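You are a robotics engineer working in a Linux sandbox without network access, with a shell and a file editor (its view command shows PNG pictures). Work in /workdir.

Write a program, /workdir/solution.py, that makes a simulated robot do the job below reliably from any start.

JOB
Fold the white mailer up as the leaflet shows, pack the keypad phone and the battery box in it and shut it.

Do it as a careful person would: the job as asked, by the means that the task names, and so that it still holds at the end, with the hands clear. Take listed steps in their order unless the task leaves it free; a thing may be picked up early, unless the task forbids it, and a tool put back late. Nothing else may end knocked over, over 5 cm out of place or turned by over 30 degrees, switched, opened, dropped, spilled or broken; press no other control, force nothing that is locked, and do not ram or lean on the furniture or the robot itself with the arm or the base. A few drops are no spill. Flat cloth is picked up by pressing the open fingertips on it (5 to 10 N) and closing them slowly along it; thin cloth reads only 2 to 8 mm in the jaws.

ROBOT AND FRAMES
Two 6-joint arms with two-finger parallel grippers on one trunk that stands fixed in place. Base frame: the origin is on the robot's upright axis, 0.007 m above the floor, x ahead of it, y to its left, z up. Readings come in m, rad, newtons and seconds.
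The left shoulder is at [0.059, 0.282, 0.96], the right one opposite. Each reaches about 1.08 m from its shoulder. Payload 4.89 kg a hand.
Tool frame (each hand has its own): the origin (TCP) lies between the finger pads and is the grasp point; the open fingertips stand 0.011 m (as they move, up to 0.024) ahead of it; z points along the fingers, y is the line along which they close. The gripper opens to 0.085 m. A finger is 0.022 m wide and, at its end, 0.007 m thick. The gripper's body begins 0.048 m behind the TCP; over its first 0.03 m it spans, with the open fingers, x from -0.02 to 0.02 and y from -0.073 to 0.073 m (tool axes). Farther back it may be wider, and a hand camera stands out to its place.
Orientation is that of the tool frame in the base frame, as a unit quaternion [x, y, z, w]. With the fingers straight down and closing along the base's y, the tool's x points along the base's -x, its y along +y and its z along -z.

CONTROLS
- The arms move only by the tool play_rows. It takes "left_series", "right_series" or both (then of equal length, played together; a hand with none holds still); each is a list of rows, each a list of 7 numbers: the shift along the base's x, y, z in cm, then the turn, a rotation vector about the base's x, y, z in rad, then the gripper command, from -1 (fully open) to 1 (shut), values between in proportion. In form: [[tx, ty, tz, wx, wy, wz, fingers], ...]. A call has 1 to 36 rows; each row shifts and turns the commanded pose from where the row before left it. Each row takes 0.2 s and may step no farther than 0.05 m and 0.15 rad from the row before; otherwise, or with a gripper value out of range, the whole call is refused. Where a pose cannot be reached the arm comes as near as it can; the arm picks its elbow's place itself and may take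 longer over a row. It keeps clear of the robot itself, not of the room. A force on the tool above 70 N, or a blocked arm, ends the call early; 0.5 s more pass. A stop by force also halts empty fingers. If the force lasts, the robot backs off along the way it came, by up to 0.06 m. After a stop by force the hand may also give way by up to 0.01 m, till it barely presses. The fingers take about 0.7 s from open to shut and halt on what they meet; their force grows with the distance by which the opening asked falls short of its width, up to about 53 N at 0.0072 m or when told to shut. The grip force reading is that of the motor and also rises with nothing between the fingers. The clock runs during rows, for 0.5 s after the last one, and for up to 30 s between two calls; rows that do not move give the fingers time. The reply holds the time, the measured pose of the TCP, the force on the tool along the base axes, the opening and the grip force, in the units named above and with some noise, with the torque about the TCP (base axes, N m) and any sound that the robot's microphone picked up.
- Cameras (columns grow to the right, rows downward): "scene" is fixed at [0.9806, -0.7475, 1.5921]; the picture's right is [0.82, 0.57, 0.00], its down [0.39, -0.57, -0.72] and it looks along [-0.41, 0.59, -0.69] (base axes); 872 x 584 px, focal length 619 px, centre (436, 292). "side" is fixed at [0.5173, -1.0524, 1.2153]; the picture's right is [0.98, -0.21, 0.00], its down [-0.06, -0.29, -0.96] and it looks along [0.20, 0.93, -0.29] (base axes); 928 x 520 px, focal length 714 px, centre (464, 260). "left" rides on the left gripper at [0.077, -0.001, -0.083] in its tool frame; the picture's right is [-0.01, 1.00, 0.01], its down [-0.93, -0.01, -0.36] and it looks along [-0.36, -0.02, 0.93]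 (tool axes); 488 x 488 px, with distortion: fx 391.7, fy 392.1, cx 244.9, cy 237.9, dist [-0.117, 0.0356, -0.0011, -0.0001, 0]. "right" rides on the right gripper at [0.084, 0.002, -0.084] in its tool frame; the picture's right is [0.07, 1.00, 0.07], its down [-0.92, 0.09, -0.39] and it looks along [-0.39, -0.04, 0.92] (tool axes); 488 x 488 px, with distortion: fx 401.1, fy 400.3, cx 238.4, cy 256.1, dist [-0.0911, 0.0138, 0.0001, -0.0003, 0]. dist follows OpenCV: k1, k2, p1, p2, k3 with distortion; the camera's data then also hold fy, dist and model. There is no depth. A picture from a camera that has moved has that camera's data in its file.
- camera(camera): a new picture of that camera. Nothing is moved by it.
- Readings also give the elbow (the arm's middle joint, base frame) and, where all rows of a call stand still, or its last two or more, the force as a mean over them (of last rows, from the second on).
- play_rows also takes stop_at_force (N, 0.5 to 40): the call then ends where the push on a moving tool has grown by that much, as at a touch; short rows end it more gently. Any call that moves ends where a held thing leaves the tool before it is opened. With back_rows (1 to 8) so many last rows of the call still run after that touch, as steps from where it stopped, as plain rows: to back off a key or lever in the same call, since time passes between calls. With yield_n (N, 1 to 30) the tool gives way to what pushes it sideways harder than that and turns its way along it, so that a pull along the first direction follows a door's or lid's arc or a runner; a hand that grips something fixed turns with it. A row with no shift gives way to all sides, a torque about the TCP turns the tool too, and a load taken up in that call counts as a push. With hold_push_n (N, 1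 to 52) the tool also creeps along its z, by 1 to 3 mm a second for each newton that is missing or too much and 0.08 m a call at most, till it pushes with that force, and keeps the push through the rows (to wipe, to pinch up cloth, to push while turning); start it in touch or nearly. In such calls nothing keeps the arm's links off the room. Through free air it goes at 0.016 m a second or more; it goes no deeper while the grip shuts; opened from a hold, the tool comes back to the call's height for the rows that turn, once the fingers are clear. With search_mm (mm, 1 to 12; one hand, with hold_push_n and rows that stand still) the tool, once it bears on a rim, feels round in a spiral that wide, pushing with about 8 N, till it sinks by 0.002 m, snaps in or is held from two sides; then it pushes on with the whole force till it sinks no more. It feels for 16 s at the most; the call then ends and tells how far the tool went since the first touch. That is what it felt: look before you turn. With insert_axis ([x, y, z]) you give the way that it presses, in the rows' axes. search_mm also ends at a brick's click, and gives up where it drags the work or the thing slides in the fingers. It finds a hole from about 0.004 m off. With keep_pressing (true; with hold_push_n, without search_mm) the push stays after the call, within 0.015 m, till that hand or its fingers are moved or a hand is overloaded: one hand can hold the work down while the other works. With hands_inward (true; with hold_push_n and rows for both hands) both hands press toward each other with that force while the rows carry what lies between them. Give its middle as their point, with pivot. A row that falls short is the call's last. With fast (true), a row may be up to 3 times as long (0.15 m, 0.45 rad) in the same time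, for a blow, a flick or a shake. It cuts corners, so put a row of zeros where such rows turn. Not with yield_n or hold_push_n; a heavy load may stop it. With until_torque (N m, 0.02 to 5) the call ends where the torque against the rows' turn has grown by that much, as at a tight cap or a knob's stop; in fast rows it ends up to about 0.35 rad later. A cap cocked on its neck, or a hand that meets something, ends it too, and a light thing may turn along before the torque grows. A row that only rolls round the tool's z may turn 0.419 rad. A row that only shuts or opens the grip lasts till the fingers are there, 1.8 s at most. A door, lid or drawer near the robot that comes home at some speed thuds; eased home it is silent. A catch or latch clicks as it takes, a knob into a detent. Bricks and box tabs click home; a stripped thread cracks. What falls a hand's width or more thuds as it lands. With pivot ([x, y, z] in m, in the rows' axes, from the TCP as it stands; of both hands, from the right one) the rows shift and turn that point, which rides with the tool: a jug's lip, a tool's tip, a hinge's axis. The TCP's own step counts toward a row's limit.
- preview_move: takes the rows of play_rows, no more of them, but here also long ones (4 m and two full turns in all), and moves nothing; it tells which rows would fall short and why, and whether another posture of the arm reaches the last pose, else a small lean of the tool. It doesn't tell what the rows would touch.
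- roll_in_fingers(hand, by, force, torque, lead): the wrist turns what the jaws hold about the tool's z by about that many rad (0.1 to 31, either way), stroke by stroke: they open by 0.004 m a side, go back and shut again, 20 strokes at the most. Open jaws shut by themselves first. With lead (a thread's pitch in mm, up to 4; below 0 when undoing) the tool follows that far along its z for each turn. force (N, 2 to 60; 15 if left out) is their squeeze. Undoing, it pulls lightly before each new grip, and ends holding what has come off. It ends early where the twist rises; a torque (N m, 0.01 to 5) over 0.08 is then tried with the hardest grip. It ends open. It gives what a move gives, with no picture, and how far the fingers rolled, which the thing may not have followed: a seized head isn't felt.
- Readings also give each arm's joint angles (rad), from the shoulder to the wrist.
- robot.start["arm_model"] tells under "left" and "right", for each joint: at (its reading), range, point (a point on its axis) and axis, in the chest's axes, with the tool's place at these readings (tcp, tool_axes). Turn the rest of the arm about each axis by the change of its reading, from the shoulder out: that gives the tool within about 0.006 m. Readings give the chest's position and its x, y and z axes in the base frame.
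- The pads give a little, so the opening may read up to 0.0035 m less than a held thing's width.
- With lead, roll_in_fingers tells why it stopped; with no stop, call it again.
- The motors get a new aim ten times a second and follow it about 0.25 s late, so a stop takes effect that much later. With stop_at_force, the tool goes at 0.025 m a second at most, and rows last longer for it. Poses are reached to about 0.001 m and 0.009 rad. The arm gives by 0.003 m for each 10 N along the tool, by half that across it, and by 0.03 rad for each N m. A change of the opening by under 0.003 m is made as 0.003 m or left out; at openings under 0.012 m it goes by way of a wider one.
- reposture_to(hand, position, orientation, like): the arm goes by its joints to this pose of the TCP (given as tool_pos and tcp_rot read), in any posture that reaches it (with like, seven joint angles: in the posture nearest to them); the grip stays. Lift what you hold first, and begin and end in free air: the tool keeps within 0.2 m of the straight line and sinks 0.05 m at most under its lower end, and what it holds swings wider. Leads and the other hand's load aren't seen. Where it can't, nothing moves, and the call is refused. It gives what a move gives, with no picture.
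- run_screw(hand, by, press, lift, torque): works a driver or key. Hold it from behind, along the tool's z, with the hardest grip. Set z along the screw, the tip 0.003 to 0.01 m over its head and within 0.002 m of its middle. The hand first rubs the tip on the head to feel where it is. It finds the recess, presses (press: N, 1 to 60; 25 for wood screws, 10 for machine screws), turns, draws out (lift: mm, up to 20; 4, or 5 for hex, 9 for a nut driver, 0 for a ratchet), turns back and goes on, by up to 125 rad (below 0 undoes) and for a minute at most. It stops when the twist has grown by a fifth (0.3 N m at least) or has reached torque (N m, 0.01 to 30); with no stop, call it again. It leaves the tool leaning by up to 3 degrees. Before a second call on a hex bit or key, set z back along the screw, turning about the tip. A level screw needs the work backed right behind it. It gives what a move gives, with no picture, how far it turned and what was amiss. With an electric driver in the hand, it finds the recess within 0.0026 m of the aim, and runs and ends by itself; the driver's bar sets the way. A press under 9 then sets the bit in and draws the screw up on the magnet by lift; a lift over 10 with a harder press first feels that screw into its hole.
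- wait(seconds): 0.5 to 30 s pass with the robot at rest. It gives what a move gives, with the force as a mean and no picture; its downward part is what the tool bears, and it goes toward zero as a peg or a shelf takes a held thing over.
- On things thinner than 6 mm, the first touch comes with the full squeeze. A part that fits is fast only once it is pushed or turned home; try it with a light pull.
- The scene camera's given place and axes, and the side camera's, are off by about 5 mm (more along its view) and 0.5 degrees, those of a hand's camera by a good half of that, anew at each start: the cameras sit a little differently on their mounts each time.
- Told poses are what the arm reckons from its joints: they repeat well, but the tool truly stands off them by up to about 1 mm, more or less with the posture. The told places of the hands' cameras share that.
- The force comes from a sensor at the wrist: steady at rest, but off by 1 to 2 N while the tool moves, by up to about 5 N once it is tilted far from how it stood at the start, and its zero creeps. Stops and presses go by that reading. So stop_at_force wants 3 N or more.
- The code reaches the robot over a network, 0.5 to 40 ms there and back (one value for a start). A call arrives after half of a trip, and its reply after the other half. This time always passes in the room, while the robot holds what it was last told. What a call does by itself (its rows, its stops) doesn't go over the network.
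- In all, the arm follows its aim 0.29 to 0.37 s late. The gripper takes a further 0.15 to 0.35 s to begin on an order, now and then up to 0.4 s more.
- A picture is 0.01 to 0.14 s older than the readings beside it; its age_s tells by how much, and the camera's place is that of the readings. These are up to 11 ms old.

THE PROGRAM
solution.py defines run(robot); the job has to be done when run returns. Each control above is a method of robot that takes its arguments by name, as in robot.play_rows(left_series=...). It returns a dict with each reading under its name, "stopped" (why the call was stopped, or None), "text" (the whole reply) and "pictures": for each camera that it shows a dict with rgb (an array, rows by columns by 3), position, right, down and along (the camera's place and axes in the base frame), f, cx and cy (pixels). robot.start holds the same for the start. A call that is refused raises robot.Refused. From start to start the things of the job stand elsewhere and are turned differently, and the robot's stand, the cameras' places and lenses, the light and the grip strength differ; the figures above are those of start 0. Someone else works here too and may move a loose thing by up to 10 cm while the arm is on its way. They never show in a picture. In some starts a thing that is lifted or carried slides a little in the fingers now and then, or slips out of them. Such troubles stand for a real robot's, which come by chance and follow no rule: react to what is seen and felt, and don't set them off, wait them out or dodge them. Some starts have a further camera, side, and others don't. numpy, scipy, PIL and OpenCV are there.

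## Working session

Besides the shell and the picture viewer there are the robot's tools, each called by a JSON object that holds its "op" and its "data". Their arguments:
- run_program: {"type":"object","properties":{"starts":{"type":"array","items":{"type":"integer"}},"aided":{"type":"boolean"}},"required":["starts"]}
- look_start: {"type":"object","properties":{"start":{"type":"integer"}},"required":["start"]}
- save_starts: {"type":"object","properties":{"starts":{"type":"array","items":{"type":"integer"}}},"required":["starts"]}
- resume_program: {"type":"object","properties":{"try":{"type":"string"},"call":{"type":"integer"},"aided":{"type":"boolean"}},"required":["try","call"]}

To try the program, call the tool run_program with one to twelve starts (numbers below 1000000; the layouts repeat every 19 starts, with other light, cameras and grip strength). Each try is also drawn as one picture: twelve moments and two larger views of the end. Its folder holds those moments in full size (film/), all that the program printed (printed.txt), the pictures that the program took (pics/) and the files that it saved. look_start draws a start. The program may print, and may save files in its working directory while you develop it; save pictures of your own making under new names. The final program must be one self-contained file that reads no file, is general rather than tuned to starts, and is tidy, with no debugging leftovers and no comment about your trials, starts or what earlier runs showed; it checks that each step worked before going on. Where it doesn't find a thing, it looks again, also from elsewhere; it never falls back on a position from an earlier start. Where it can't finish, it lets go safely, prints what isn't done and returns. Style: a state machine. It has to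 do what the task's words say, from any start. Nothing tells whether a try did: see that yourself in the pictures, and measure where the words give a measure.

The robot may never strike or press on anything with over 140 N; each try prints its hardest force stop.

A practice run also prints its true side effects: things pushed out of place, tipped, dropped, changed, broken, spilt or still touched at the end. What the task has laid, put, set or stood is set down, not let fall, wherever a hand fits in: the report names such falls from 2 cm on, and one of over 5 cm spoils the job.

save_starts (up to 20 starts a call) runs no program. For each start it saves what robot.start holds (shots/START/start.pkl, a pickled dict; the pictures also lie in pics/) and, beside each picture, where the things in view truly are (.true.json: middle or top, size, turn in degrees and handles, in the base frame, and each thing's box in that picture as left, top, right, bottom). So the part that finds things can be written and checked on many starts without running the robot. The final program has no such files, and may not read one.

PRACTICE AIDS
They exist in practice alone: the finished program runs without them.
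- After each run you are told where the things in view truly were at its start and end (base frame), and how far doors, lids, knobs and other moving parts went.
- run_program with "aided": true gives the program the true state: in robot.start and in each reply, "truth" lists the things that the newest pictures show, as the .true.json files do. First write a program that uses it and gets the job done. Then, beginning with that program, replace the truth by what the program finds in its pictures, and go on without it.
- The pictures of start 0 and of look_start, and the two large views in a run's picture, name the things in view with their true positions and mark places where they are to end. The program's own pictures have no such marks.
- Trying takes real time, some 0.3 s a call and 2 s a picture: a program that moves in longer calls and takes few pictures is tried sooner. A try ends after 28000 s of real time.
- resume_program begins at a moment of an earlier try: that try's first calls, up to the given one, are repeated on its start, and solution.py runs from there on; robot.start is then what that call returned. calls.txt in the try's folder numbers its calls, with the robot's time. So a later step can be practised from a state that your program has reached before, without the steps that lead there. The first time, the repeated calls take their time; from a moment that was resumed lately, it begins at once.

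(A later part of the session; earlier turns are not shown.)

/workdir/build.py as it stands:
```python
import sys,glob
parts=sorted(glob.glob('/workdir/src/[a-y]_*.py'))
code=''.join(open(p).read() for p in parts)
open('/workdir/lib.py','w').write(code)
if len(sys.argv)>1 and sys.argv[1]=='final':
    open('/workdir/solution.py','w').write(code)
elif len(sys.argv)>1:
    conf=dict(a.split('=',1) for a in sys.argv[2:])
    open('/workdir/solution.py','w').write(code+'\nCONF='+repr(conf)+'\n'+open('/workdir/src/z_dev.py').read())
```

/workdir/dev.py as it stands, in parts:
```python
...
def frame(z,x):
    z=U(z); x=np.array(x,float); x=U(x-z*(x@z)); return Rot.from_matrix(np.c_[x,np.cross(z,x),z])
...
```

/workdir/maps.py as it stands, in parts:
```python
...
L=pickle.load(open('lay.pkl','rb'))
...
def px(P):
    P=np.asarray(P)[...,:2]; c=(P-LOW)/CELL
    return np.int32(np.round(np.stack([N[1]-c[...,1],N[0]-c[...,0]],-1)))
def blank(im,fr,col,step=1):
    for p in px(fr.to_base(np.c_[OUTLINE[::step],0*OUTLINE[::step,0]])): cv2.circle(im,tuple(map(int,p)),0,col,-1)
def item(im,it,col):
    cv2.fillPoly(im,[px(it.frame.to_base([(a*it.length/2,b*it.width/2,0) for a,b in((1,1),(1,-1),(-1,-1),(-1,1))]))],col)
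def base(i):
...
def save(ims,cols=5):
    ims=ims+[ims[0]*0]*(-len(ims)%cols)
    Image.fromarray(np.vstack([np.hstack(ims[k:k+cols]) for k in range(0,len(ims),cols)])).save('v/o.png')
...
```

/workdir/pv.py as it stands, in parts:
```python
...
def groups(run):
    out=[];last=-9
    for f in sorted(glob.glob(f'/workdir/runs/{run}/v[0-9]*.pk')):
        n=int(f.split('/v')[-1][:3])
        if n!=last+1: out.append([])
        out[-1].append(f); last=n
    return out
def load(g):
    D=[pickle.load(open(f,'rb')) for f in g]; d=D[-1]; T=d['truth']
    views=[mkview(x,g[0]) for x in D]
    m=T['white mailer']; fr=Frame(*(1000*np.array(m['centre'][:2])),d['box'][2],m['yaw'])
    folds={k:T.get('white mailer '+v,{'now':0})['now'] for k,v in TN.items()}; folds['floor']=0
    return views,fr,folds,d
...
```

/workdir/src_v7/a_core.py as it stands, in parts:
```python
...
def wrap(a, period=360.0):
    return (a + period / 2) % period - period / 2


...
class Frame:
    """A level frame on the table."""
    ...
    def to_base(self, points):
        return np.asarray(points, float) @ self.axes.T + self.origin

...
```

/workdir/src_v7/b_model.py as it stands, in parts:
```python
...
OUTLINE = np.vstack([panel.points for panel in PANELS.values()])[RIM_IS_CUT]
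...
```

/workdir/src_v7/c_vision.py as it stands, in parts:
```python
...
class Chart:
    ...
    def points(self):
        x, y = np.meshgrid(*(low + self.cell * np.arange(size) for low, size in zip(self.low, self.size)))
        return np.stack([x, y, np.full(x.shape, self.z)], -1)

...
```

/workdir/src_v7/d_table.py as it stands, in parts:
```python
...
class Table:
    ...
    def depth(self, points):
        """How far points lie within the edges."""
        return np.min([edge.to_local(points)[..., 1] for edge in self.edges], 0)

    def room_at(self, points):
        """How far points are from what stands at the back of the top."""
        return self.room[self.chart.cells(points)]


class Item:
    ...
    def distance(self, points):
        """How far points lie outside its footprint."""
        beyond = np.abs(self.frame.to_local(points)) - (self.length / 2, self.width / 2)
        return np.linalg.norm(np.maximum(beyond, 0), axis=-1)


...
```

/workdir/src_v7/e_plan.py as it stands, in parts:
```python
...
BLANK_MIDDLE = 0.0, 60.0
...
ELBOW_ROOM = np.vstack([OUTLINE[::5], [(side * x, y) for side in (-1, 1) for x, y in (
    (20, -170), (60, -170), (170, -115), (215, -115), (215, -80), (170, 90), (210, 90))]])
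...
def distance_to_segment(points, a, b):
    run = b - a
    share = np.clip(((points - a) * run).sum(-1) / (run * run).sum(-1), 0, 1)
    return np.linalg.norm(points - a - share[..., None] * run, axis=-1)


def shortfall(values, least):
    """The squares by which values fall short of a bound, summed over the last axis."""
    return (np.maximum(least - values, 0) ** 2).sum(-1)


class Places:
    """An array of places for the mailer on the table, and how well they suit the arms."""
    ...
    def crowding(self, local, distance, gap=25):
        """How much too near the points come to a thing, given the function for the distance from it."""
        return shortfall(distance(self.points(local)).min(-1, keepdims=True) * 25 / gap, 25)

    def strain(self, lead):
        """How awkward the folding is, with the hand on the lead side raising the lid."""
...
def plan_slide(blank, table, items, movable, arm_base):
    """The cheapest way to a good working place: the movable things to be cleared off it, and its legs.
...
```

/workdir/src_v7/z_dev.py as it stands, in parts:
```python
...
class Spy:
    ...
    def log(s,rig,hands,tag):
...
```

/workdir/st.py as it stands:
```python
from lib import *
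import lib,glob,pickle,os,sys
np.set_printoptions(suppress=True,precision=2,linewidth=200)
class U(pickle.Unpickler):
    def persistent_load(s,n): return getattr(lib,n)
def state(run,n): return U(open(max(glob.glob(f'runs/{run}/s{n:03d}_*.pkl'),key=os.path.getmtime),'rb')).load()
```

```bash
cd /workdir && sed -n '262,268p;291,296p' runs/063_start10/calls.txt | cut -c1-220; ls runs/063_start10/pics | awk -F_ '$1>=240 && $1<=310' | tr '\n' ' '; cat mont.py; python3 - <<'EOF'
from st import *
d=state('063_start10',294); print(d['rig'].aim['right'], d['items']['phone'].frame.origin, d['items']['phone'].frame.yaw, d['box'].origin); print(d['rig'].reading['text'][-400:])
d=state('063_start10',266); print(d['rig'].aim['right']); print(d['rig'].reading['text'][-300:])
EOF
```

```text
262 566.4 s play_rows
263 566.4 s camera
264 566.4 s camera
265 566.4 s camera
266 571.7 s play_rows
267 573.2 s play_rows
268 574.9 s play_rows
291 609.0 s play_rows
292 610.0 s play_rows
293 611.5 s play_rows
294 612.6 s play_rows
295 614.3 s play_rows
296 616.0 s play_rows
255_left.json 255_left.png 256_right.json 256_right.png 257_scene.json 257_scene.png 258_side.json 258_side.png 279_left.json 279_left.png 280_right.json 280_right.png 281_scene.json 281_scene.png 282_side.json 282_side.png 284_right.json 284_right.png 287_right.json 287_right.png 300_left.json 300_left.png 301_scene.json 301_scene.png 302_side.json 302_side.png 310_left.json 310_left.png import sys
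from PIL import Image, ImageDraw
def mont(files,out,cols=3,scale=1.0,crop=None):
    ims=[Image.open(f).convert('RGB') for f in files]
    if crop: ims=[i.crop(crop) for i in ims]
    ims=[i.resize((int(i.width*scale),int(i.height*scale)),Image.LANCZOS) for i in ims]
    w=max(i.width for i in ims);h=max(i.height for i in ims)
    rows=(len(ims)+cols-1)//cols
    W=Image.new('RGB',(w*cols,h*rows))
    for j,(i,f) in enumerate(zip(ims,files)):
        ImageDraw.Draw(i).text((3,3),f.split('/')[-1],fill=(255,0,0))
        W.paste(i,((j%cols)*w,(j//cols)*h))
    W.save(out)
if __name__=='__main__':
    a=sys.argv[1:]
    crop=None
    if ',' in a[2]: crop=tuple(map(int,a[2].split(','))); a.pop(2)
    mont(a[2:],'/workdir/v/o.png',int(a[0]),float(a[1]),crop)
[915.01 -88.64 775.97 243.25  -1.37  -2.59  45.95] [914.75 -88.75 748.1 ] 63.43495178222656 [645.04 128.3  748.1 ]
0464
right_grasp_force: 0.0
right_joint angles: [0.211, 1.285, 0.0, 0.401, 1.717, 1.532, -0.89]
right_elbow: [0.4571, -0.3271, 1.0801]
right joints allow a turn about the tool's z of: [3.84, -2.094]
chest position: [0.0, -0.0, 0.96]
chest axes: [[1.0, 0.0, 0.0], [0.0, 1.0, 0.0], [0.0, 0.0, 1.0]]
stopped in row 2 (right hand): the held thing left the tool; the commanded pose is now the measured one
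[ 853.43 -126.26  777.18  256.86   -4.82  -20.45   47.31]
, 1.205]
right joints allow a turn about the tool's z of: [4.189, -1.745]
chest position: [-0.0001, -0.0, 0.96]
chest axes: [[1.0, -0.0001, 0.0001], [0.0001, 1.0, -0.0001], [-0.0001, 0.0001, 1.0]]
stopped in row 6 (right hand): the held thing left the tool; the commanded pose is now the measured one
```

```bash
cd /workdir && ls runs/063_start3/pics | awk -F_ '$1>=150 && $1<=185' | grep png | tr '\n' ' '; ./sm 063_start3 | head -14 | cut -c1-220; python3 mont.py 2 0.9 $(ls runs/063_start3/pics/*_scene.png | awk -F/ '{split($4,a,"_")} a[1]>=165 && a[1]<=176' | head -1) $(ls runs/063_start3/pics/*_right.png | awk -F/ '{split($4,a,"_")} a[1]>=165 && a[1]<=176' | head -1)
```

```text
152_right.png 155_right.png 157_right.png 159_scene.png 160_side.png 162_left.png 163_right.png 164_scene.png 165_side.png 177_left.png 178_right.png 179_scene.png 180_side.png 
#### 063_start3

survey 0 > plan [ 553.2 -413.8 742.6] 114 ('battery box',) ['c25', 'c23', 'd4'] [513. -74.] -66 
make_room 17 > plan [ 553.2 -413.8 742.6] 114 () ['c25', 'c23', 'd4'] [513. -74.] -66 
slide_blank 65 | 0.87 [ 2. -1.] -0.4 | 0.84 [-0.1 -3.4] -0.3 > plan [ 513.1 -150.6 742.6] -179 () ['c23', 'd4'] [513. -71.] -67 
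slide_blank 82 | 0.95 [-0.1 -3.5] -0.3 | 0.89 [-2.5 1.5] -0.2 > plan [ 491.4 -108.1 742.6] -67 () ['d4'] [511. -68.] -67 
drag_blank 99 > LEAF(860,-317 -83) 100 | 0.96 [-2.6 -0.7] 0.1 > plan [510.4 -71.8 742.6] -67 () [] [510. -72.] -67 
measure 113 
lift_front 132 | 0.97 [-0.7 0.1] 0.1 | 0.97 [-0.7 0.9] -0.4 F=32/33 
raise_back 151 | 0.94 [-0.7 0.8] 0.3 F=31/33 B=2/4 check: raise_back did not take 
recover 165 | 0.91 [-1.2 0.7] 0.2 B=10/11 floor=-10 F=59/33!! B=10/11 
raise_back 173 | 0.94 [-0.9 0.9] -0.5 F=31/33 B=2/4 check: raise_back did not take 
recover 187 | 0.80 [-1.3 0.9] -0.5 B=5/12 floor=-5 F=40/33 B=5/12 Traceback (most recent call last):
  File "/workdir/mont.py", line 17, in <module>
    if ',' in a[2]: crop=tuple(map(int,a[2].split(','))); a.pop(2)
              ~^^^
IndexError: list index out of range
```

View /workdir/v/o.png

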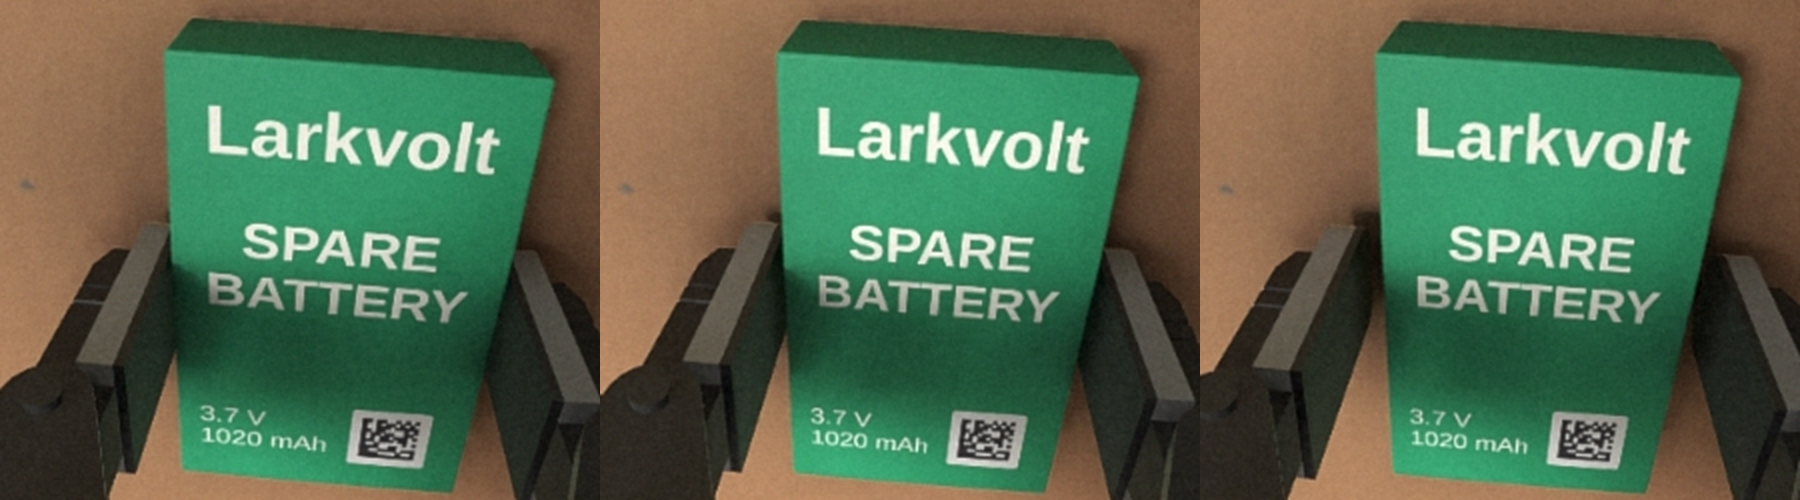

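```bash
cd /workdir && ls runs/063_start3/*.pk | sed 's/.*\///' | tr '\n' ' ' | cut -c1-900; python3 - <<'EOF'
import pickle,glob
from PIL import Image
fs=sorted(glob.glob('runs/063_start3/v16[3-5]*.pk'))
ims=[Image.fromarray(pickle.load(open(f,'rb'))['picture']['rgb']) for f in fs[:2]]
W=Image.new('RGB',(sum(i.width for i in ims),max(i.height for i in ims))); x=0
for i in ims: W.paste(i,(x,0)); x+=i.width
W.save('v/o.png'); print(fs)
EOF
```

```text
v001_scene.pk v002_side.pk v005_left.pk v008_right.pk v010_scene.pk v011_side.pk v014_left.pk v017_right.pk v020_right.pk v023_right.pk v067_left.pk v068_right.pk v069_scene.pk v070_side.pk v079_left.pk v080_right.pk v081_scene.pk v082_side.pk v084_left.pk v085_right.pk v086_scene.pk v087_side.pk v096_left.pk v097_right.pk v098_scene.pk v099_side.pk v109_right.pk v110_left.pk v111_right.pk v112_scene.pk v113_side.pk v118_left.pk v120_left.pk v122_left.pk v125_right.pk v127_right.pk v129_right.pk v131_scene.pk v132_side.pk v134_left.pk v135_right.pk v136_scene.pk v137_side.pk v148_left.pk v149_right.pk v150_scene.pk v151_side.pk v163_right.pk v164_scene.pk v165_side.pk v170_left.pk v171_right.pk v172_scene.pk v173_side.pk v185_right.pk v186_scene.pk v187_side.pk v192_left.pk v193_right.pk v194_scene.pk v195_side.pk v207_right.pk v208_scene.pk v209_side.pk v216_right.pk v217_scene.pk v218_
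['runs/063_start3/v163_right.pk', 'runs/063_start3/v164_scene.pk', 'runs/063_start3/v165_side.pk']
```

View /workdir/v/o.png

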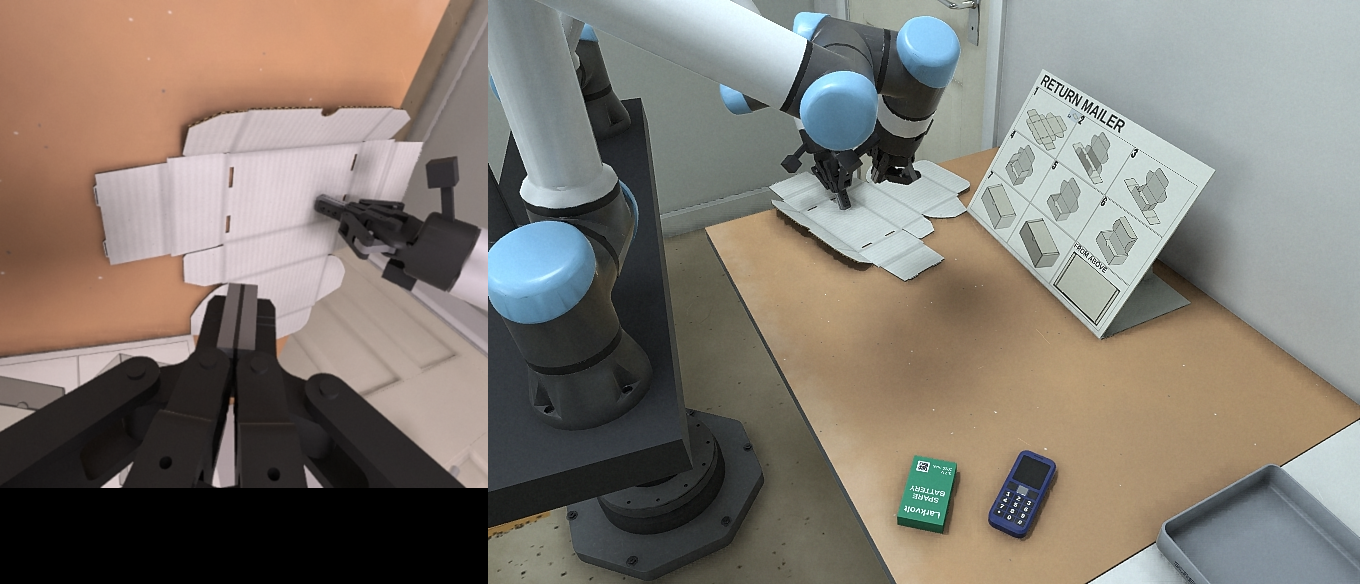

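```bash
cd /workdir && cat src/e_plan.py t_plan.py maps.py
```

```text
# ---------------------------------------------------------------- where to work
# Two shut fingertips in opposite inner corners cage the flat blank, so that it follows the hands.
# Where only one hand reaches it, that hand drags it by its middle.

CAGE_CORNER = np.array([145.0, 66.5])
CAGES = [np.array(signs) for signs in ((1, 1), (1, -1), (-1, 1), (-1, -1))]
BLANK_MIDDLE = 0.0, 60.0
UPRIGHT_REACH = 340.0, 890.0
TRUNK_FRONT = 160.0
ELBOW_ROOM = np.vstack([OUTLINE[::5], [(side * x, y) for side in (-1, 1) for x, y in (
    (20, -170), (60, -170), (170, -115), (215, -115), (215, -80), (170, 90), (210, 90))]])


def covered(room, frames):
    """Points all over the table's area that a room round the mailer covers at these frames."""
    return np.vstack([frame.origin[:2] + share * room @ frame.axes[:2, :2].T
                      for frame in frames for share in (0.25, 0.5, 0.75, 1)])


def distance_to_segment(points, a, b):
    run = b - a
    share = np.clip(((points - a) * run).sum(-1) / (run * run).sum(-1), 0, 1)
    return np.linalg.norm(points - a - share[..., None] * run, axis=-1)


def shortfall(values, least):
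    """The squares by which values fall short of a bound, summed over the last axis."""
    return (np.maximum(least - values, 0) ** 2).sum(-1)


class Places:
    """An array of places for the mailer on the table, and how well they suit the arms."""

    def __init__(self, x, y, yaw, table, arm_base):
        self.x, self.y, self.yaw = (np.asarray(values)[..., None] for values in (x, y, yaw))
        self.table, self.arm_base = table, arm_base

    def points(self, local):
        x, y = np.transpose(local)
        c, s = cos(self.yaw), sin(self.yaw)
        return np.stack([self.x + c * x - s * y, self.y + s * x + c * y], -1)

    def span(self, side, local):
        return np.linalg.norm(self.points(local) - self.arm_base[HAND_OF_SIDE[side]], axis=-1)

    def depth(self, local):
        return self.table.depth(self.points(local))

    def crowding(self, local, distance, gap=25):
        """How much too near the points come to a thing, given the function for the distance from it."""
        return shortfall(distance(self.points(local)).min(-1, keepdims=True) * 25 / gap, 25)

    def strain(self, lead):
        """How awkward the folding is, with the hand on the lead side raising the lid."""
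        askew = np.abs(wrap(self.yaw[..., 0] - FRONT))
        pressed = [(x, y) for x in (-SIDE_X, SIDE_X) for y in (-WALL_Y, WALL_Y)] + [(lead * 26, -125), (-lead * 135, -12)]
        strain = (askew / 4) ** 2 + (askew / 9) ** 6 + shortfall(self.depth(pressed), 42) / 3
        strain += shortfall(-self.span(lead, [(lead * 250, 236)]), -850) / 20
        strain += self.crowding([(lead * x, 250) for x in (150, 200, 250, 300)], self.table.room_at) / 4
        for side in (-1, 1):
            far_wrists, near_wrists = [(side * 75, 177)], [(side * 205, -254), (side * 80, -300)]
            strain += shortfall(-self.span(side, far_wrists), -825) / 20 + shortfall(self.span(side, near_wrists), 335) / 12
            strain += shortfall(self.points([(side * 60, -320)])[..., 0], TRUNK_FRONT + 30)
        return strain

    def can_cage(self, cage):
        tips = {side: self.points([side * cage * CAGE_CORNER])[..., 0, :] for side in (-1, 1)}
        able = tips[-1][..., 1] > tips[1][..., 1] - 100
        for side, hand in HAND_OF_SIDE.items():
            span = np.linalg.norm(tips[side] - self.arm_base[hand], axis=-1)
            able &= (span > UPRIGHT_REACH[0]) & (span < UPRIGHT_REACH[1]) & (self.table.depth(tips[side]) > 22)
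            able &= distance_to_segment(tips[-side], self.arm_base[hand], tips[side]) > 210
        return able

    def can_drag(self):
        return np.minimum(*(self.span(side, [BLANK_MIDDLE]) for side in (-1, 1)))[..., 0] < UPRIGHT_REACH[1] + 60


def plan_slide(blank, table, items, movable, arm_base):
    """The cheapest way to a good working place: the movable things to be cleared off it, and its legs.

    A leg is a cage, given by the signs of the right hand's corner (None for a drag), and a list of frames.
    """
    axes = [start + step * np.arange(min(0, (low - start) // step), max(0, (high - start) // step) + 1)
            for start, step, low, high in ((blank.origin[0], 20, 380, 860), (blank.origin[1], 20, -400, 400),
                                           (blank.yaw, 7.5, blank.yaw, blank.yaw + 355))]
    grid = np.meshgrid(*axes, indexing="ij")
    places = Places(*grid, table, arm_base)
    grips = [*CAGES, None]
    node = np.arange((len(grips) + 1) * grid[0].size).reshape(-1, *grid[0].shape)
    free = node[-1]
    first = free[tuple(np.abs(axis - start).argmin() for axis, start in zip(axes, (*blank.origin[:2], blank.yaw)))]

    links = []
    for layer, cage in zip(node, grips):
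        able = (places.can_drag() if cage is None else places.can_cage(cage))
        links.append((layer[able], free[able], np.zeros(able.sum())))
        for axis in range(2 if cage is None else 3):
            both = able & np.roll(able, 1, axis) & ((axis == 2) | (np.indices(able.shape)[axis] > 0))
            links.append((layer[both], np.roll(layer, 1, axis)[both], np.full(both.sum(), 8 if cage is None else 1)))
    tails, heads, lengths = map(np.concatenate, zip(*links))

    things = {None: (table.room_at, 16), **{name: (item.distance, 25) for name, item in items.items()}}
    passing = {name: places.crowding(OUTLINE[::5], *thing) / 4 for name, thing in things.items()}
    staying = {name: places.crowding(ELBOW_ROOM, *thing) for name, thing in things.items()}
    passing[None] += 1 + shortfall(places.depth([BLANK_MIDDLE]), 80) / 100
    staying[None] += np.minimum(places.strain(-1), places.strain(1))
    plans = []
    for cleared in itertools.chain(*(itertools.combinations(movable, count) for count in range(len(movable) + 1))):
        toll, stay = (sum(costs[name] for name in costs if name not in cleared).ravel() for costs in (passing, staying))
        tolls = lengths * (toll[tails % free.size] + toll[heads % free.size]) / 2 + 25 * (lengths == 0)
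        graph = sparse.csr_matrix((tolls, (tails, heads)), shape=(node.size, node.size))
        cost, before = sparse.csgraph.dijkstra(graph, False, first, return_predecessors=True)
        total = cost[free.ravel()] + stay + 100 * len(cleared)
        plans.append((total.min(), cleared, free.flat[total.argmin()], before))
    _, cleared, at, before = min(plans, key=lambda plan: plan[0])

    path = []
    while at >= 0:
        layer, *cell = np.unravel_index(at, node.shape)
        x, y, yaw = (axis[k] for axis, k in zip(axes, cell))
        path.insert(0, (layer, Frame(x, y, blank.origin[2], yaw)))
        at = before[at]
    return cleared, [(grips[layer], [frame for _, frame in steps])
                     for layer, steps in itertools.groupby(path, lambda step: step[0]) if layer < len(grips)]


def free_spot(item, others, taken, table, arm_base, side):
    """The nearest place for a thing that a side's hand carries: in easy reach, and well clear of all else."""
    steps = np.arange(-900, 901, 18)
    dx, dy, turn = (axis.ravel() for axis in np.meshgrid(steps, steps, (-70, -35, 0, 35, 70)))
    x, y, z = item.frame.origin
    places = Places(x + dx, y + dy, item.frame.yaw + turn, table, arm_base)
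    rim = places.points([(a * item.length / 2, b * item.width / 2) for a in (-1, 0, 1) for b in (-1, 1)])
    way = (x, y) + np.linspace(0, 1, 8)[:, None] * np.c_[dx, dy][:, None]
    crowding = (shortfall(cKDTree(taken).query(rim)[0], 40) + sum(shortfall(other.distance(rim), 45) for other in others)
                + shortfall(table.room_at(rim), 70) + shortfall(table.room_at(rim), 170) / 40
                + shortfall(table.room_at(way), 90) + shortfall(table.depth(rim), 35))
    span, other_span = (places.span(arm, [(0, 0)]) for arm in (side, -side))
    near, far = UPRIGHT_REACH[0], UPRIGHT_REACH[1] - 20
    farthest = max(far, np.hypot(*((x, y) - arm_base[HAND_OF_SIDE[side]])))
    strain = shortfall(span, near) + shortfall(-span, -farthest) + shortfall(-np.minimum(span, other_span), -far)
    best = np.argmin(4 * (crowding + strain) + np.hypot(dx, dy) + np.abs(turn))
    return Frame(x + dx[best], y + dy[best], z, item.frame.yaw + turn[best])
from maps import *
import maps,time,glob,lib
class U(pickle.Unpickler):
    def persistent_load(s,n): return getattr(lib,n)
ims=[]
for i in sys.argv[1:] or range(19):
    if '_' in str(i):
        d=U(open(sorted(glob.glob(f'runs/{i}/s*_plan.pkl'))[0],'rb')).load(); i=int(i.split('start')[1])%19; L[i].update(box=d['box'],table=d['table'],items=d['items'])
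    i=int(i); l=L[i]; im,rig=base(i); t=time.time(); items=dict(l['items'])
    cl,legs=plan_slide(l['box'],l['table'],items,list(items),rig.arm_base); t=time.time()-t
    frames=[l['box']]+[f for _,fr in legs for f in fr]; g=frames[-1]
    for f in frames[::2]: blank(im,f,(0,200,255),6)
    blank(im,g,(255,0,0))
    for n in cl:
        it=items[n]; s=free_spot(it,[v for k,v in items.items() if k!=n],covered(ELBOW_ROOM,frames),l['table'],rig.arm_base,-1 if it.frame.origin[1]>0 else 1); print(it.frame.origin[:2].round(),"->",s.origin[:2].round(),l["table"].room_at(s.origin).round(),l["table"].depth(s.origin).round()); items[n]=Item(s,it.length,it.width); item(im,items[n],(255,0,255))
    P=Places(*g.origin[:2],g.yaw,l['table'],rig.arm_base)
    print(i,cl,[('d' if c is None else 'c')+str(len(fr)) for c,fr in legs],g.origin[:2].round(),round(wrap(g.yaw)),'strain',[int(P.strain(s)) for s in(-1,1)],'far',[int(P.span(s,[(s*75,177)])[0]) for s in(-1,1)],'depth',int(P.depth([(93,-54),(26,-125)]).min()),f'{t:.1f}s')
    ims.append(im)
save(ims,min(5,len(ims)))
from lib import *
import pickle,sys
from PIL import Image
import __main__
L=pickle.load(open('lay.pkl','rb'))
class R:
    def __init__(s,st): s.start=st
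LOW=np.array([0,-950.]); CELL=4.5; N=(280,370)
def px(P):
    P=np.asarray(P)[...,:2]; c=(P-LOW)/CELL
    return np.int32(np.round(np.stack([N[1]-c[...,1],N[0]-c[...,0]],-1)))
def blank(im,fr,col,step=1):
    for p in px(fr.to_base(np.c_[OUTLINE[::step],0*OUTLINE[::step,0]])): cv2.circle(im,tuple(map(int,p)),0,col,-1)
def item(im,it,col):
    cv2.fillPoly(im,[px(it.frame.to_base([(a*it.length/2,b*it.width/2,0) for a,b in((1,1),(1,-1),(-1,-1),(-1,1))]))],col)
def base(i):
    l=L[i]; tb=l['table']
    r,c=np.mgrid[:N[0],:N[1]]; P=np.stack([LOW[0]+(N[0]-r)*CELL,LOW[1]+(N[1]-c)*CELL,0*r],-1)
    im=np.zeros((*N,3),np.uint8)+40
    im[(tb.room_at(P)>0)&(tb.depth(P)>0)]=(150,120,80); im[tb.depth(P)<=0]=(90,90,90)
    im[(P[...,0]<160)&(abs(P[...,1])<520)]=0
    blank(im,l['box'],(255,255,255)); item(im,l['items']['phone'],(0,0,255)); item(im,l['items']['battery box'],(0,200,0))
    rig=Rig(R(l['start']))
    for h in HANDS:
        for rad in(330,880): cv2.circle(im,tuple(map(int,px(rig.arm_base[h]))),int(rad/CELL),(120,120,160),1)
    cv2.putText(im,str(i),(3,20),0,0.7,(255,255,0),2); im[-1]=255; im[:,-1]=255
    return im,rig
def save(ims,cols=5):
    ims=ims+[ims[0]*0]*(-len(ims)%cols)
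    Image.fromarray(np.vstack([np.hstack(ims[k:k+cols]) for k in range(0,len(ims),cols)])).save('v/o.png')
if __name__=='__main__':
    save([base(i)[0] for i in range(19)]); print(base(0)[1].arm_base)
```

```bash
cd /workdir && cat > t_leaf.py <<'EOF'
from maps import *
from st import *
import re
ims=[]
runs=sorted(glob.glob('runs/053_*')+glob.glob('runs/063_*'),key=lambda r:int(r.split('start')[1]))
for r in runs:
    i=int(r.split('start')[1])%19
    d=U(open(sorted(glob.glob(f'{r}/s*_plan.pkl'))[0],'rb')).load(); L[i].update(box=d['box'],table=d['table'],items=d['items']); tb=d['table']
    im,rig=base(i)
    cl,legs=plan_slide(d['box'],tb,d['items'],list(d['items']),rig.arm_base); frames=[d['box']]+[f for _,fr in legs for f in fr]; g=frames[-1]
    m=re.search(r'LEAF\((-?\d+),(-?\d+) (-?\d+)',open(r+'/log.txt').read())
    o=g.to_base(np.c_[OUTLINE,0*OUTLINE[:,0]]); s=''
    if m:
        x,y,a=map(int,m.groups()); e=Frame(x,y,0,a).to_base([(-210,-96,0),(210,-96,0)])[:,:2]
        s=f'true {distance_to_segment(o[:,:2],e[0],e[1]).min():.0f} way {min(distance_to_segment(f.to_base(np.c_[OUTLINE,0*OUTLINE[:,0]])[:,:2],e[0],e[1]).min() for f in frames):.0f} room@edge {tb.room_at(np.linspace(e[0],e[1],8)).round()}'
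        cv2.line(im,*[tuple(map(int,p)) for p in px(e)],(0,255,255),1)
    blank(im,g,(255,0,0)); P=Places(*g.origin[:2],g.yaw,tb,rig.arm_base)
    print(r[5:],len(cl),[('d' if c is None else 'c')+str(len(fr)) for c,fr in legs],g.origin[:2].round(),round(wrap(g.yaw)),'strain',min(int(P.strain(s)) for s in(-1,1)),'room',tb.room_at(o).min().round(),s)
    if str(i) in sys.argv[1:]: ims.append(cv2.resize(im,None,fx=2,fy=2))
if ims: save(ims,min(2,len(ims)))
EOF
python3 t_leaf.py 3 5
```

```text
053_start0 1 ['c10'] [616.  85.] -96 strain 5 room 94.0 true 92 way 44 room@edge [7. 3. 3. 3. 3. 4. 4. 6.]
063_start1 0 ['d4', 'c21'] [637. -89.] -83 strain 39 room 15.0 true 13 way 13 room@edge [12.  4.  4.  3.  7.  6.  7.  7.]
053_start2 0 ['c10'] [630.  34.] -97 strain 3 room 52.0 true 52 way 14 room@edge [3. 0. 0. 3. 3. 3. 3. 9.]
063_start3 1 ['c25', 'c23', 'd4'] [513. -74.] -66 strain 1084 room 11.0 true 1 way 1 room@edge [11.  9.  3.  3.  6.  3.  6. 15.]
063_start4 0 ['c6', 'c8'] [638. 158.] -108 strain 122 room 86.0 true 83 way 28 room@edge [7. 3. 3. 3. 3. 3. 3. 7.]
053_start5 1 ['d4', 'c21', 'c26', 'd4'] [ 615. -137.] -78 strain 83 room 8.0 true 0 way 0 room@edge [ 9.  4.  6.  4.  6.  6.  6. 13.]
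063_start6 0 ['c8'] [549.  12.] -80 strain 21 room 13.0 true 14 way 14 room@edge [11.  3.  0.  0.  0.  0.  0.  7.]
053_start7 1 ['d4', 'c6', 'c19'] [631.  11.] -91 strain 0 room 50.0 true 47 way 14 room@edge [6. 4. 4. 4. 6. 4. 4. 9.]
053_start8 1 ['c19', 'c25'] [566.  -2.] -100 strain 8 room 16.0 true 12 way 11 room@edge [9. 6. 6. 6. 7. 3. 4. 6.]
063_start9 0 ['c5'] [615.  60.] -95 strain 1 room 55.0 true 54 way 18 room@edge [9. 4. 4. 3. 3. 3. 3. 4.]
053_start10 0 ['c19', 'd2', 'c15'] [626. 130.] -101 strain 93 room 128.0 true 125 way 54 room@edge [7. 3. 3. 3. 3. 3. 3. 6.]
063_start10 0 ['c19', 'd2', 'c15'] [626. 130.] -101 strain 93 room 128.0 true 125 way 54 room@edge [7. 3. 4. 3. 3. 3. 3. 6.]
063_start11 1 ['c17', 'c4'] [622. 104.] -100 strain 16 room 85.0 true 80 way 1 room@edge [6. 4. 6. 8. 8. 7. 7. 7.]
063_start12 1 ['c28'] [617. -22.] -85 strain 1 room 49.0 true 46 way 13 room@edge [ 3.  3.  3.  3.  3.  7.  4. 12.]
063_start13 0 ['c20'] [596. -70.] -98 strain 58 room 13.0 true 11 way 11 room@edge [3. 3. 0. 3. 3. 3. 4. 3.]
053_start14 1 ['c31'] [537. -13.] -101 strain 46 room 22.0 
063_start15 0 ['c19', 'c16'] [598. -24.] -98 strain 4 room 62.0 true 60 way 12 room@edge [7. 3. 4. 3. 3. 4. 4. 7.]
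053_start16 0 ['c9'] [630. 219.] -110 strain 291 room 77.0 true 70 way 0 room@edge [11.  7.  7.  7.  7. 13.  8. 12.]
063_start17 0 ['c28', 'c18'] [618. -86.] -99 strain 137 room 19.0 true 17 way 10 room@edge [ 6.  3.  4.  3.  3.  7.  6. 15.]
063_start18 0 ['c28'] [619. 115.] -97 strain 28 room 28.0 true 25 way 13 room@edge [7. 3. 6. 4. 4. 4. 4. 7.]
```

View /workdir/v/o.png

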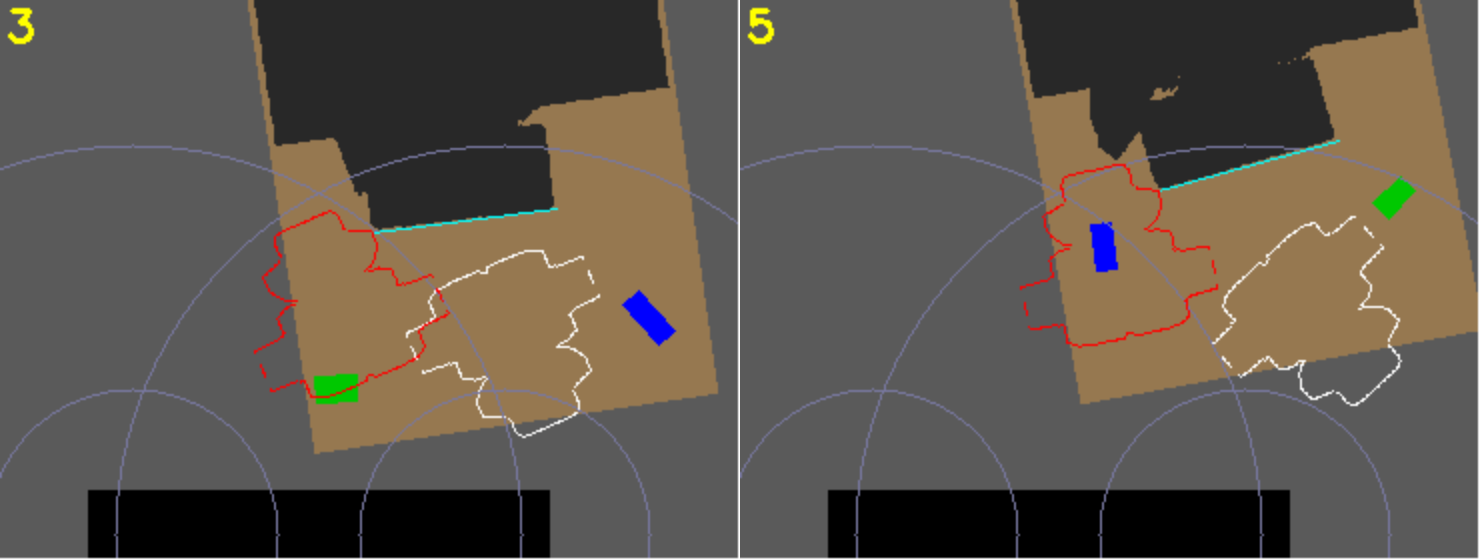

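```bash
cd /workdir && cat > /tmp/e.py <<'EOF'
import sys; sys.path.insert(0,'/workdir'); from ed import *
sub('e','''    def crowding(self, local, distance, gap=25):
        """How much too near the points come to a thing, given the function for the distance from it."""
        return shortfall(distance(self.points(local)).min(-1, keepdims=True) * 25 / gap, 25)
''','''    def crowding(self, local, distance):
        """How much too near the points come to a thing, given the function for the distance from it."""
        return shortfall(distance(self.points(local)).min(-1, keepdims=True), 25)
''')
sub('e','''    things = {None: (table.room_at, 16), **{name: (item.distance, 25) for name, item in items.items()}}
    passing = {name: places.crowding(OUTLINE[::5], *thing) / 4 for name, thing in things.items()}
    staying = {name: places.crowding(ELBOW_ROOM, *thing) for name, thing in things.items()}
    passing[None] += 1 + shortfall(places.depth([BLANK_MIDDLE]), 80) / 100
    staying[None] += np.minimum(places.strain(-1), places.strain(1))
''','''    things = {None: table.room_at, **{name: item.distance for name, item in items.items()}}
    passing = {name: places.crowding(OUTLINE[::5], distance) / 4 for name, distance in things.items()}
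    staying = {name: places.crowding(ELBOW_ROOM, distance) for name, distance in things.items()}
    passing[None] += 1 + shortfall(places.depth([BLANK_MIDDLE]), 80) / 100
    staying[None] = 6 * staying[None] + np.minimum(places.strain(-1), places.strain(1))
''')
EOF
python3 /tmp/e.py; python3 build.py; python3 t_leaf.py 3 5 1 13| sed 's/room@edge.*//'
```

```text
053_start0 1 ['c10'] [616.  85.] -96 strain 5 room 94.0 true 92 way 44 
063_start1 0 ['d4', 'c20'] [ 637. -109.] -83 strain 70 room 30.0 true 25 way 20 
053_start2 0 ['c10'] [630.  34.] -97 strain 3 room 52.0 true 52 way 22 
063_start3 1 ['c26', 'c23', 'd6'] [513. -54.] -66 strain 1463 room 26.0 true 19 way 16 
063_start4 0 ['c6', 'c8'] [638. 158.] -108 strain 122 room 86.0 true 83 way 28 
053_start5 1 ['d4', 'c21', 'c21', 'd6'] [ 595. -137.] -78 strain 193 room 27.0 true 18 way 13 
063_start6 0 ['c5'] [529.  -8.] -102 strain 67 room 28.0 true 30 way 16 
053_start7 1 ['d4', 'c9', 'c16'] [631.  11.] -91 strain 0 room 50.0 true 47 way 19 
053_start8 1 ['c19', 'c22'] [586. -42.] -100 strain 15 room 28.0 true 24 way 14 
063_start9 0 ['c5'] [615.  60.] -95 strain 1 room 55.0 true 54 way 26 
053_start10 0 ['c19', 'd2', 'c15'] [626. 130.] -101 strain 93 room 128.0 true 125 way 54 
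063_start10 0 ['c19', 'd2', 'c15'] [626. 130.] -101 strain 93 room 128.0 true 125 way 54 
063_start11 1 ['c10', 'c13'] [622. 104.] -100 strain 16 room 85.0 true 80 way 1 
063_start12 1 ['c28'] [617. -22.] -85 strain 1 room 49.0 true 46 way 21 
063_start13 0 ['c17'] [596. -90.] -98 strain 132 room 26.0 true 24 way 24 
053_start14 1 ['c31'] [537. -13.] -101 strain 46 room 22.0 
063_start15 0 ['c20', 'c15'] [598. -24.] -98 strain 4 room 62.0 true 60 way 20 
053_start16 0 ['c9'] [630. 219.] -110 strain 291 room 77.0 true 70 way 0 
063_start17 1 ['c28', 'c20'] [578. -46.] -99 strain 35 room 25.0 true 22 way 17 
063_start18 0 ['c13', 'c6'] [619.  75.] -97 strain 3 room 49.0 true 47 way 24 
```

View /workdir/v/o.png

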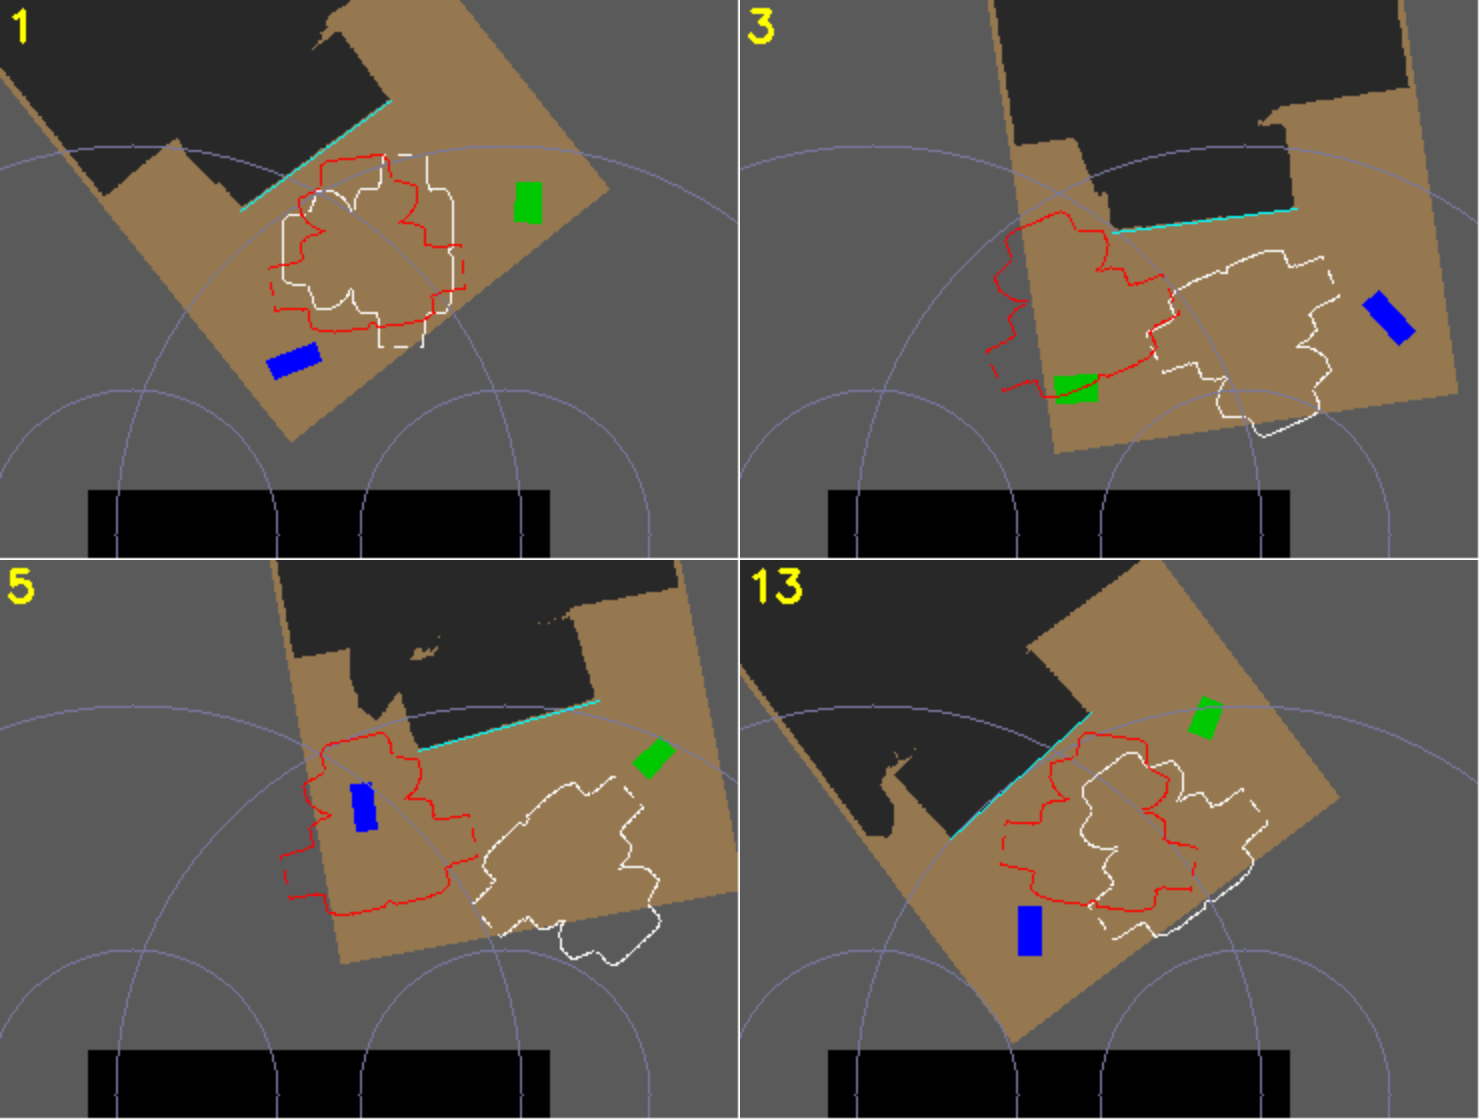

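```bash
cd /workdir && cat > t_ang.py <<'EOF'
import re,glob,collections,sys
D=collections.defaultdict(list)
for r in sum((glob.glob(f'runs/{k}_*') for k in sys.argv[1:]),[]):
    st=None
    for l in open(r+'/log.txt'):
        if l.startswith('=='): st=l.split()[1]
        if l.startswith('> obs') and not r.endswith('063_start12'):
            D[st,'sup'].append((round(100*float(l.split()[3])),0))
            for k,a,b in re.findall(r'(\w+)=(-?\d+)(?:/(-?\d+))?',l): D[st,k.lstrip('lr')].append((int(a),int(b or a)))
for k,v in D.items():
    a=sorted(x for x,_ in v); b=sorted(y for _,y in v); print(*k,len(v),a[:3],a[-2:],*(() if k[1]=='sup' else ('true',b[:2],b[-1:])))
EOF
python3 t_ang.py 053 063; sed -n '/^== pack 273/,/^== check/p' runs/063_start17/log.txt | grep -v "step_aside\|withdraw" | cut -c1-150 | awk '!/grip_gently/ || /\/[1-9]/'
```

```text
drag_blank sup 11 [94, 96, 97] [98, 99]
slide_blank sup 58 [72, 74, 78] [99, 99]
lift_front sup 38 [97, 97, 97] [99, 99]
lift_front F 19 [32, 32, 32] [33, 33] true [32, 32] [33]
raise_back sup 21 [91, 94, 94] [97, 97]
raise_back F 21 [31, 31, 31] [33, 33] true [32, 32] [33]
raise_back B 21 [2, 2, 21] [28, 29] true [4, 4] [28]
fold_front sup 19 [81, 83, 85] [94, 96]
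fold_front F 19 [83, 84, 84] [85, 85] true [84, 84] [85]
fold_back sup 19 [74, 80, 81] [93, 94]
fold_back F 19 [83, 83, 84] [85, 85] true [84, 84] [85]
fold_back B 19 [84, 84, 84] [85, 85] true [83, 83] [84]
fold_ears sup 38 [71, 76, 80] [95, 96]
fold_ears F 38 [78, 78, 79] [81, 81] true [78, 79] [82]
fold_ears B 38 [77, 77, 77] [80, 81] true [76, 76] [80]
fold_ears fe 38 [89, 91, 91] [98, 98] true [91, 92] [96]
fold_ears be 38 [90, 91, 91] [94, 95] true [91, 91] [95]
roll_side sup 38 [76, 84, 84] [96, 97]
roll_side L 38 [-23, -23, -23] [-19, -18] true [-20, -20] [-17]
roll_side o 38 [86, 87, 87] [90, 91] true [90, 90] [90]
pack sup 77 [62, 69, 74] [96, 96]
pack L 38 [-20, -20, -20] [-18, -18] true [-20, -20] [-17]
fold_wing sup 38 [83, 83, 84] [96, 96]
fold_wing L 38 [-21, -20, -20] [-19, -18] true [-20, -20] [-18]
fold_wing w 38 [91, 92, 92] [96, 96] true [92, 93] [96]
fold_flap sup 19 [77, 77, 82] [94, 95]
fold_flap L 19 [-19, -18, -18] [-16, -16] true [-18, -18] [-17]
fold_flap T 19 [52, 53, 53] [68, 69] true [53, 53] [54]
tuck_flap sup 19 [80, 85, 87] [96, 96]
tuck_flap L 19 [85, 85, 85] [90, 92] true [86, 86] [89]
tuck_flap T 19 [86, 87, 87] [109, 110] true [91, 91] [94]
press_lid sup 19 [75, 82, 85] [95, 96]
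press_lid L 19 [81, 82, 82] [92, 93] true [91, 91] [92]
recover sup 8 [80, 89, 90] [91, 95]
recover L 5 [-20, -19, -18] [-18, -18] true [-19, -18] [-17]
recover F 4 [40, 59, 70] [70, 70] true [33, 33] [70]
recover floor 3 [-10, -5, 0] [-5, 0] true [-10, -5] [0]
recover B 5 [5, 5, 10] [10, 27] true [11, 11] [27]
== pack 273
#274 t587 look_at R(466,352,246) e(0,0,0) F(0,0,0) w85 box(0,0,2 -0/0)
  items batte [ 853. -528.] 86x53 err [-0.  1.] 0
#277 t593 pick R(466,383,90) e(0,0,0) F(1,1,0) w85
  items batte [ 853. -527.] 86x55 err [-1.  1.] -1
#279 t594 pick R(465,383,31) e(0,0,-1) F(0,0,1) w78
#280 t596 pick R(465,383,4) e(0,0,0) F(0,0,0) w78
pack: there was nothing between the fingers
== recover 366
> obs sup 0.90 1.8s err [ 0.1 -0.1] 0.0 L=-19/-19 phone
== pack 374
#375 t728 look_at R(461,353,245) e(-1,0,0) F(0,0,0) w85 box(0,0,2 -0/0)
  items batte [ 906. -451.] 85x52 err [-1.  1.] 0
#378 t734 pick R(380,423,90) e(0,0,0) F(0,0,0) w85
  items batte [ 906. -450.] 85x54 err [-1.  0.] 0
#380 t735 pick R(380,423,33) e(0,1,1) F(0,0,0) w76
#381 t737 pick R(380,422,5) e(0,0,1) F(1,0,0) w76
#401 t763 grip_gently R(380,423,3) e(0,1,-1) F(0,0,-1) w52 [51.4>52.0/2.9]
#402 t764 carry R(380,422,28) e(0,0,0) F(0,0,-1) w52 [51.4>52.0/2.7]
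> obs sup 0.86 0.9s err [0.5 0.1] 0.0 phone
#406 t772 carry R(0,-3,49) e(0,0,-1) F(0,0,-1) w52 [51.4>52.0/2.7] box(0,0,2 -0/0)
#407 t775 set_down R(0,-2,21) e(0,1,0) F(0,0,-1) w52 [51.4>52.0/2.6] touch
#408 t776 set_down R(0,-2,22) e(0,1,0) F(0,0,0) w59 [59.0>58.8/0.0] box(0,2,2 -0/0)
#409 t778 set_down R(1,-2,92) e(1,0,0) F(0,0,-1) w59 [59.0>58.8/0.0]
> obs sup 0.89 1.9s err [-0.4 -0.1] -0.1 L=-19/-19 battery box phone
== check 414
```

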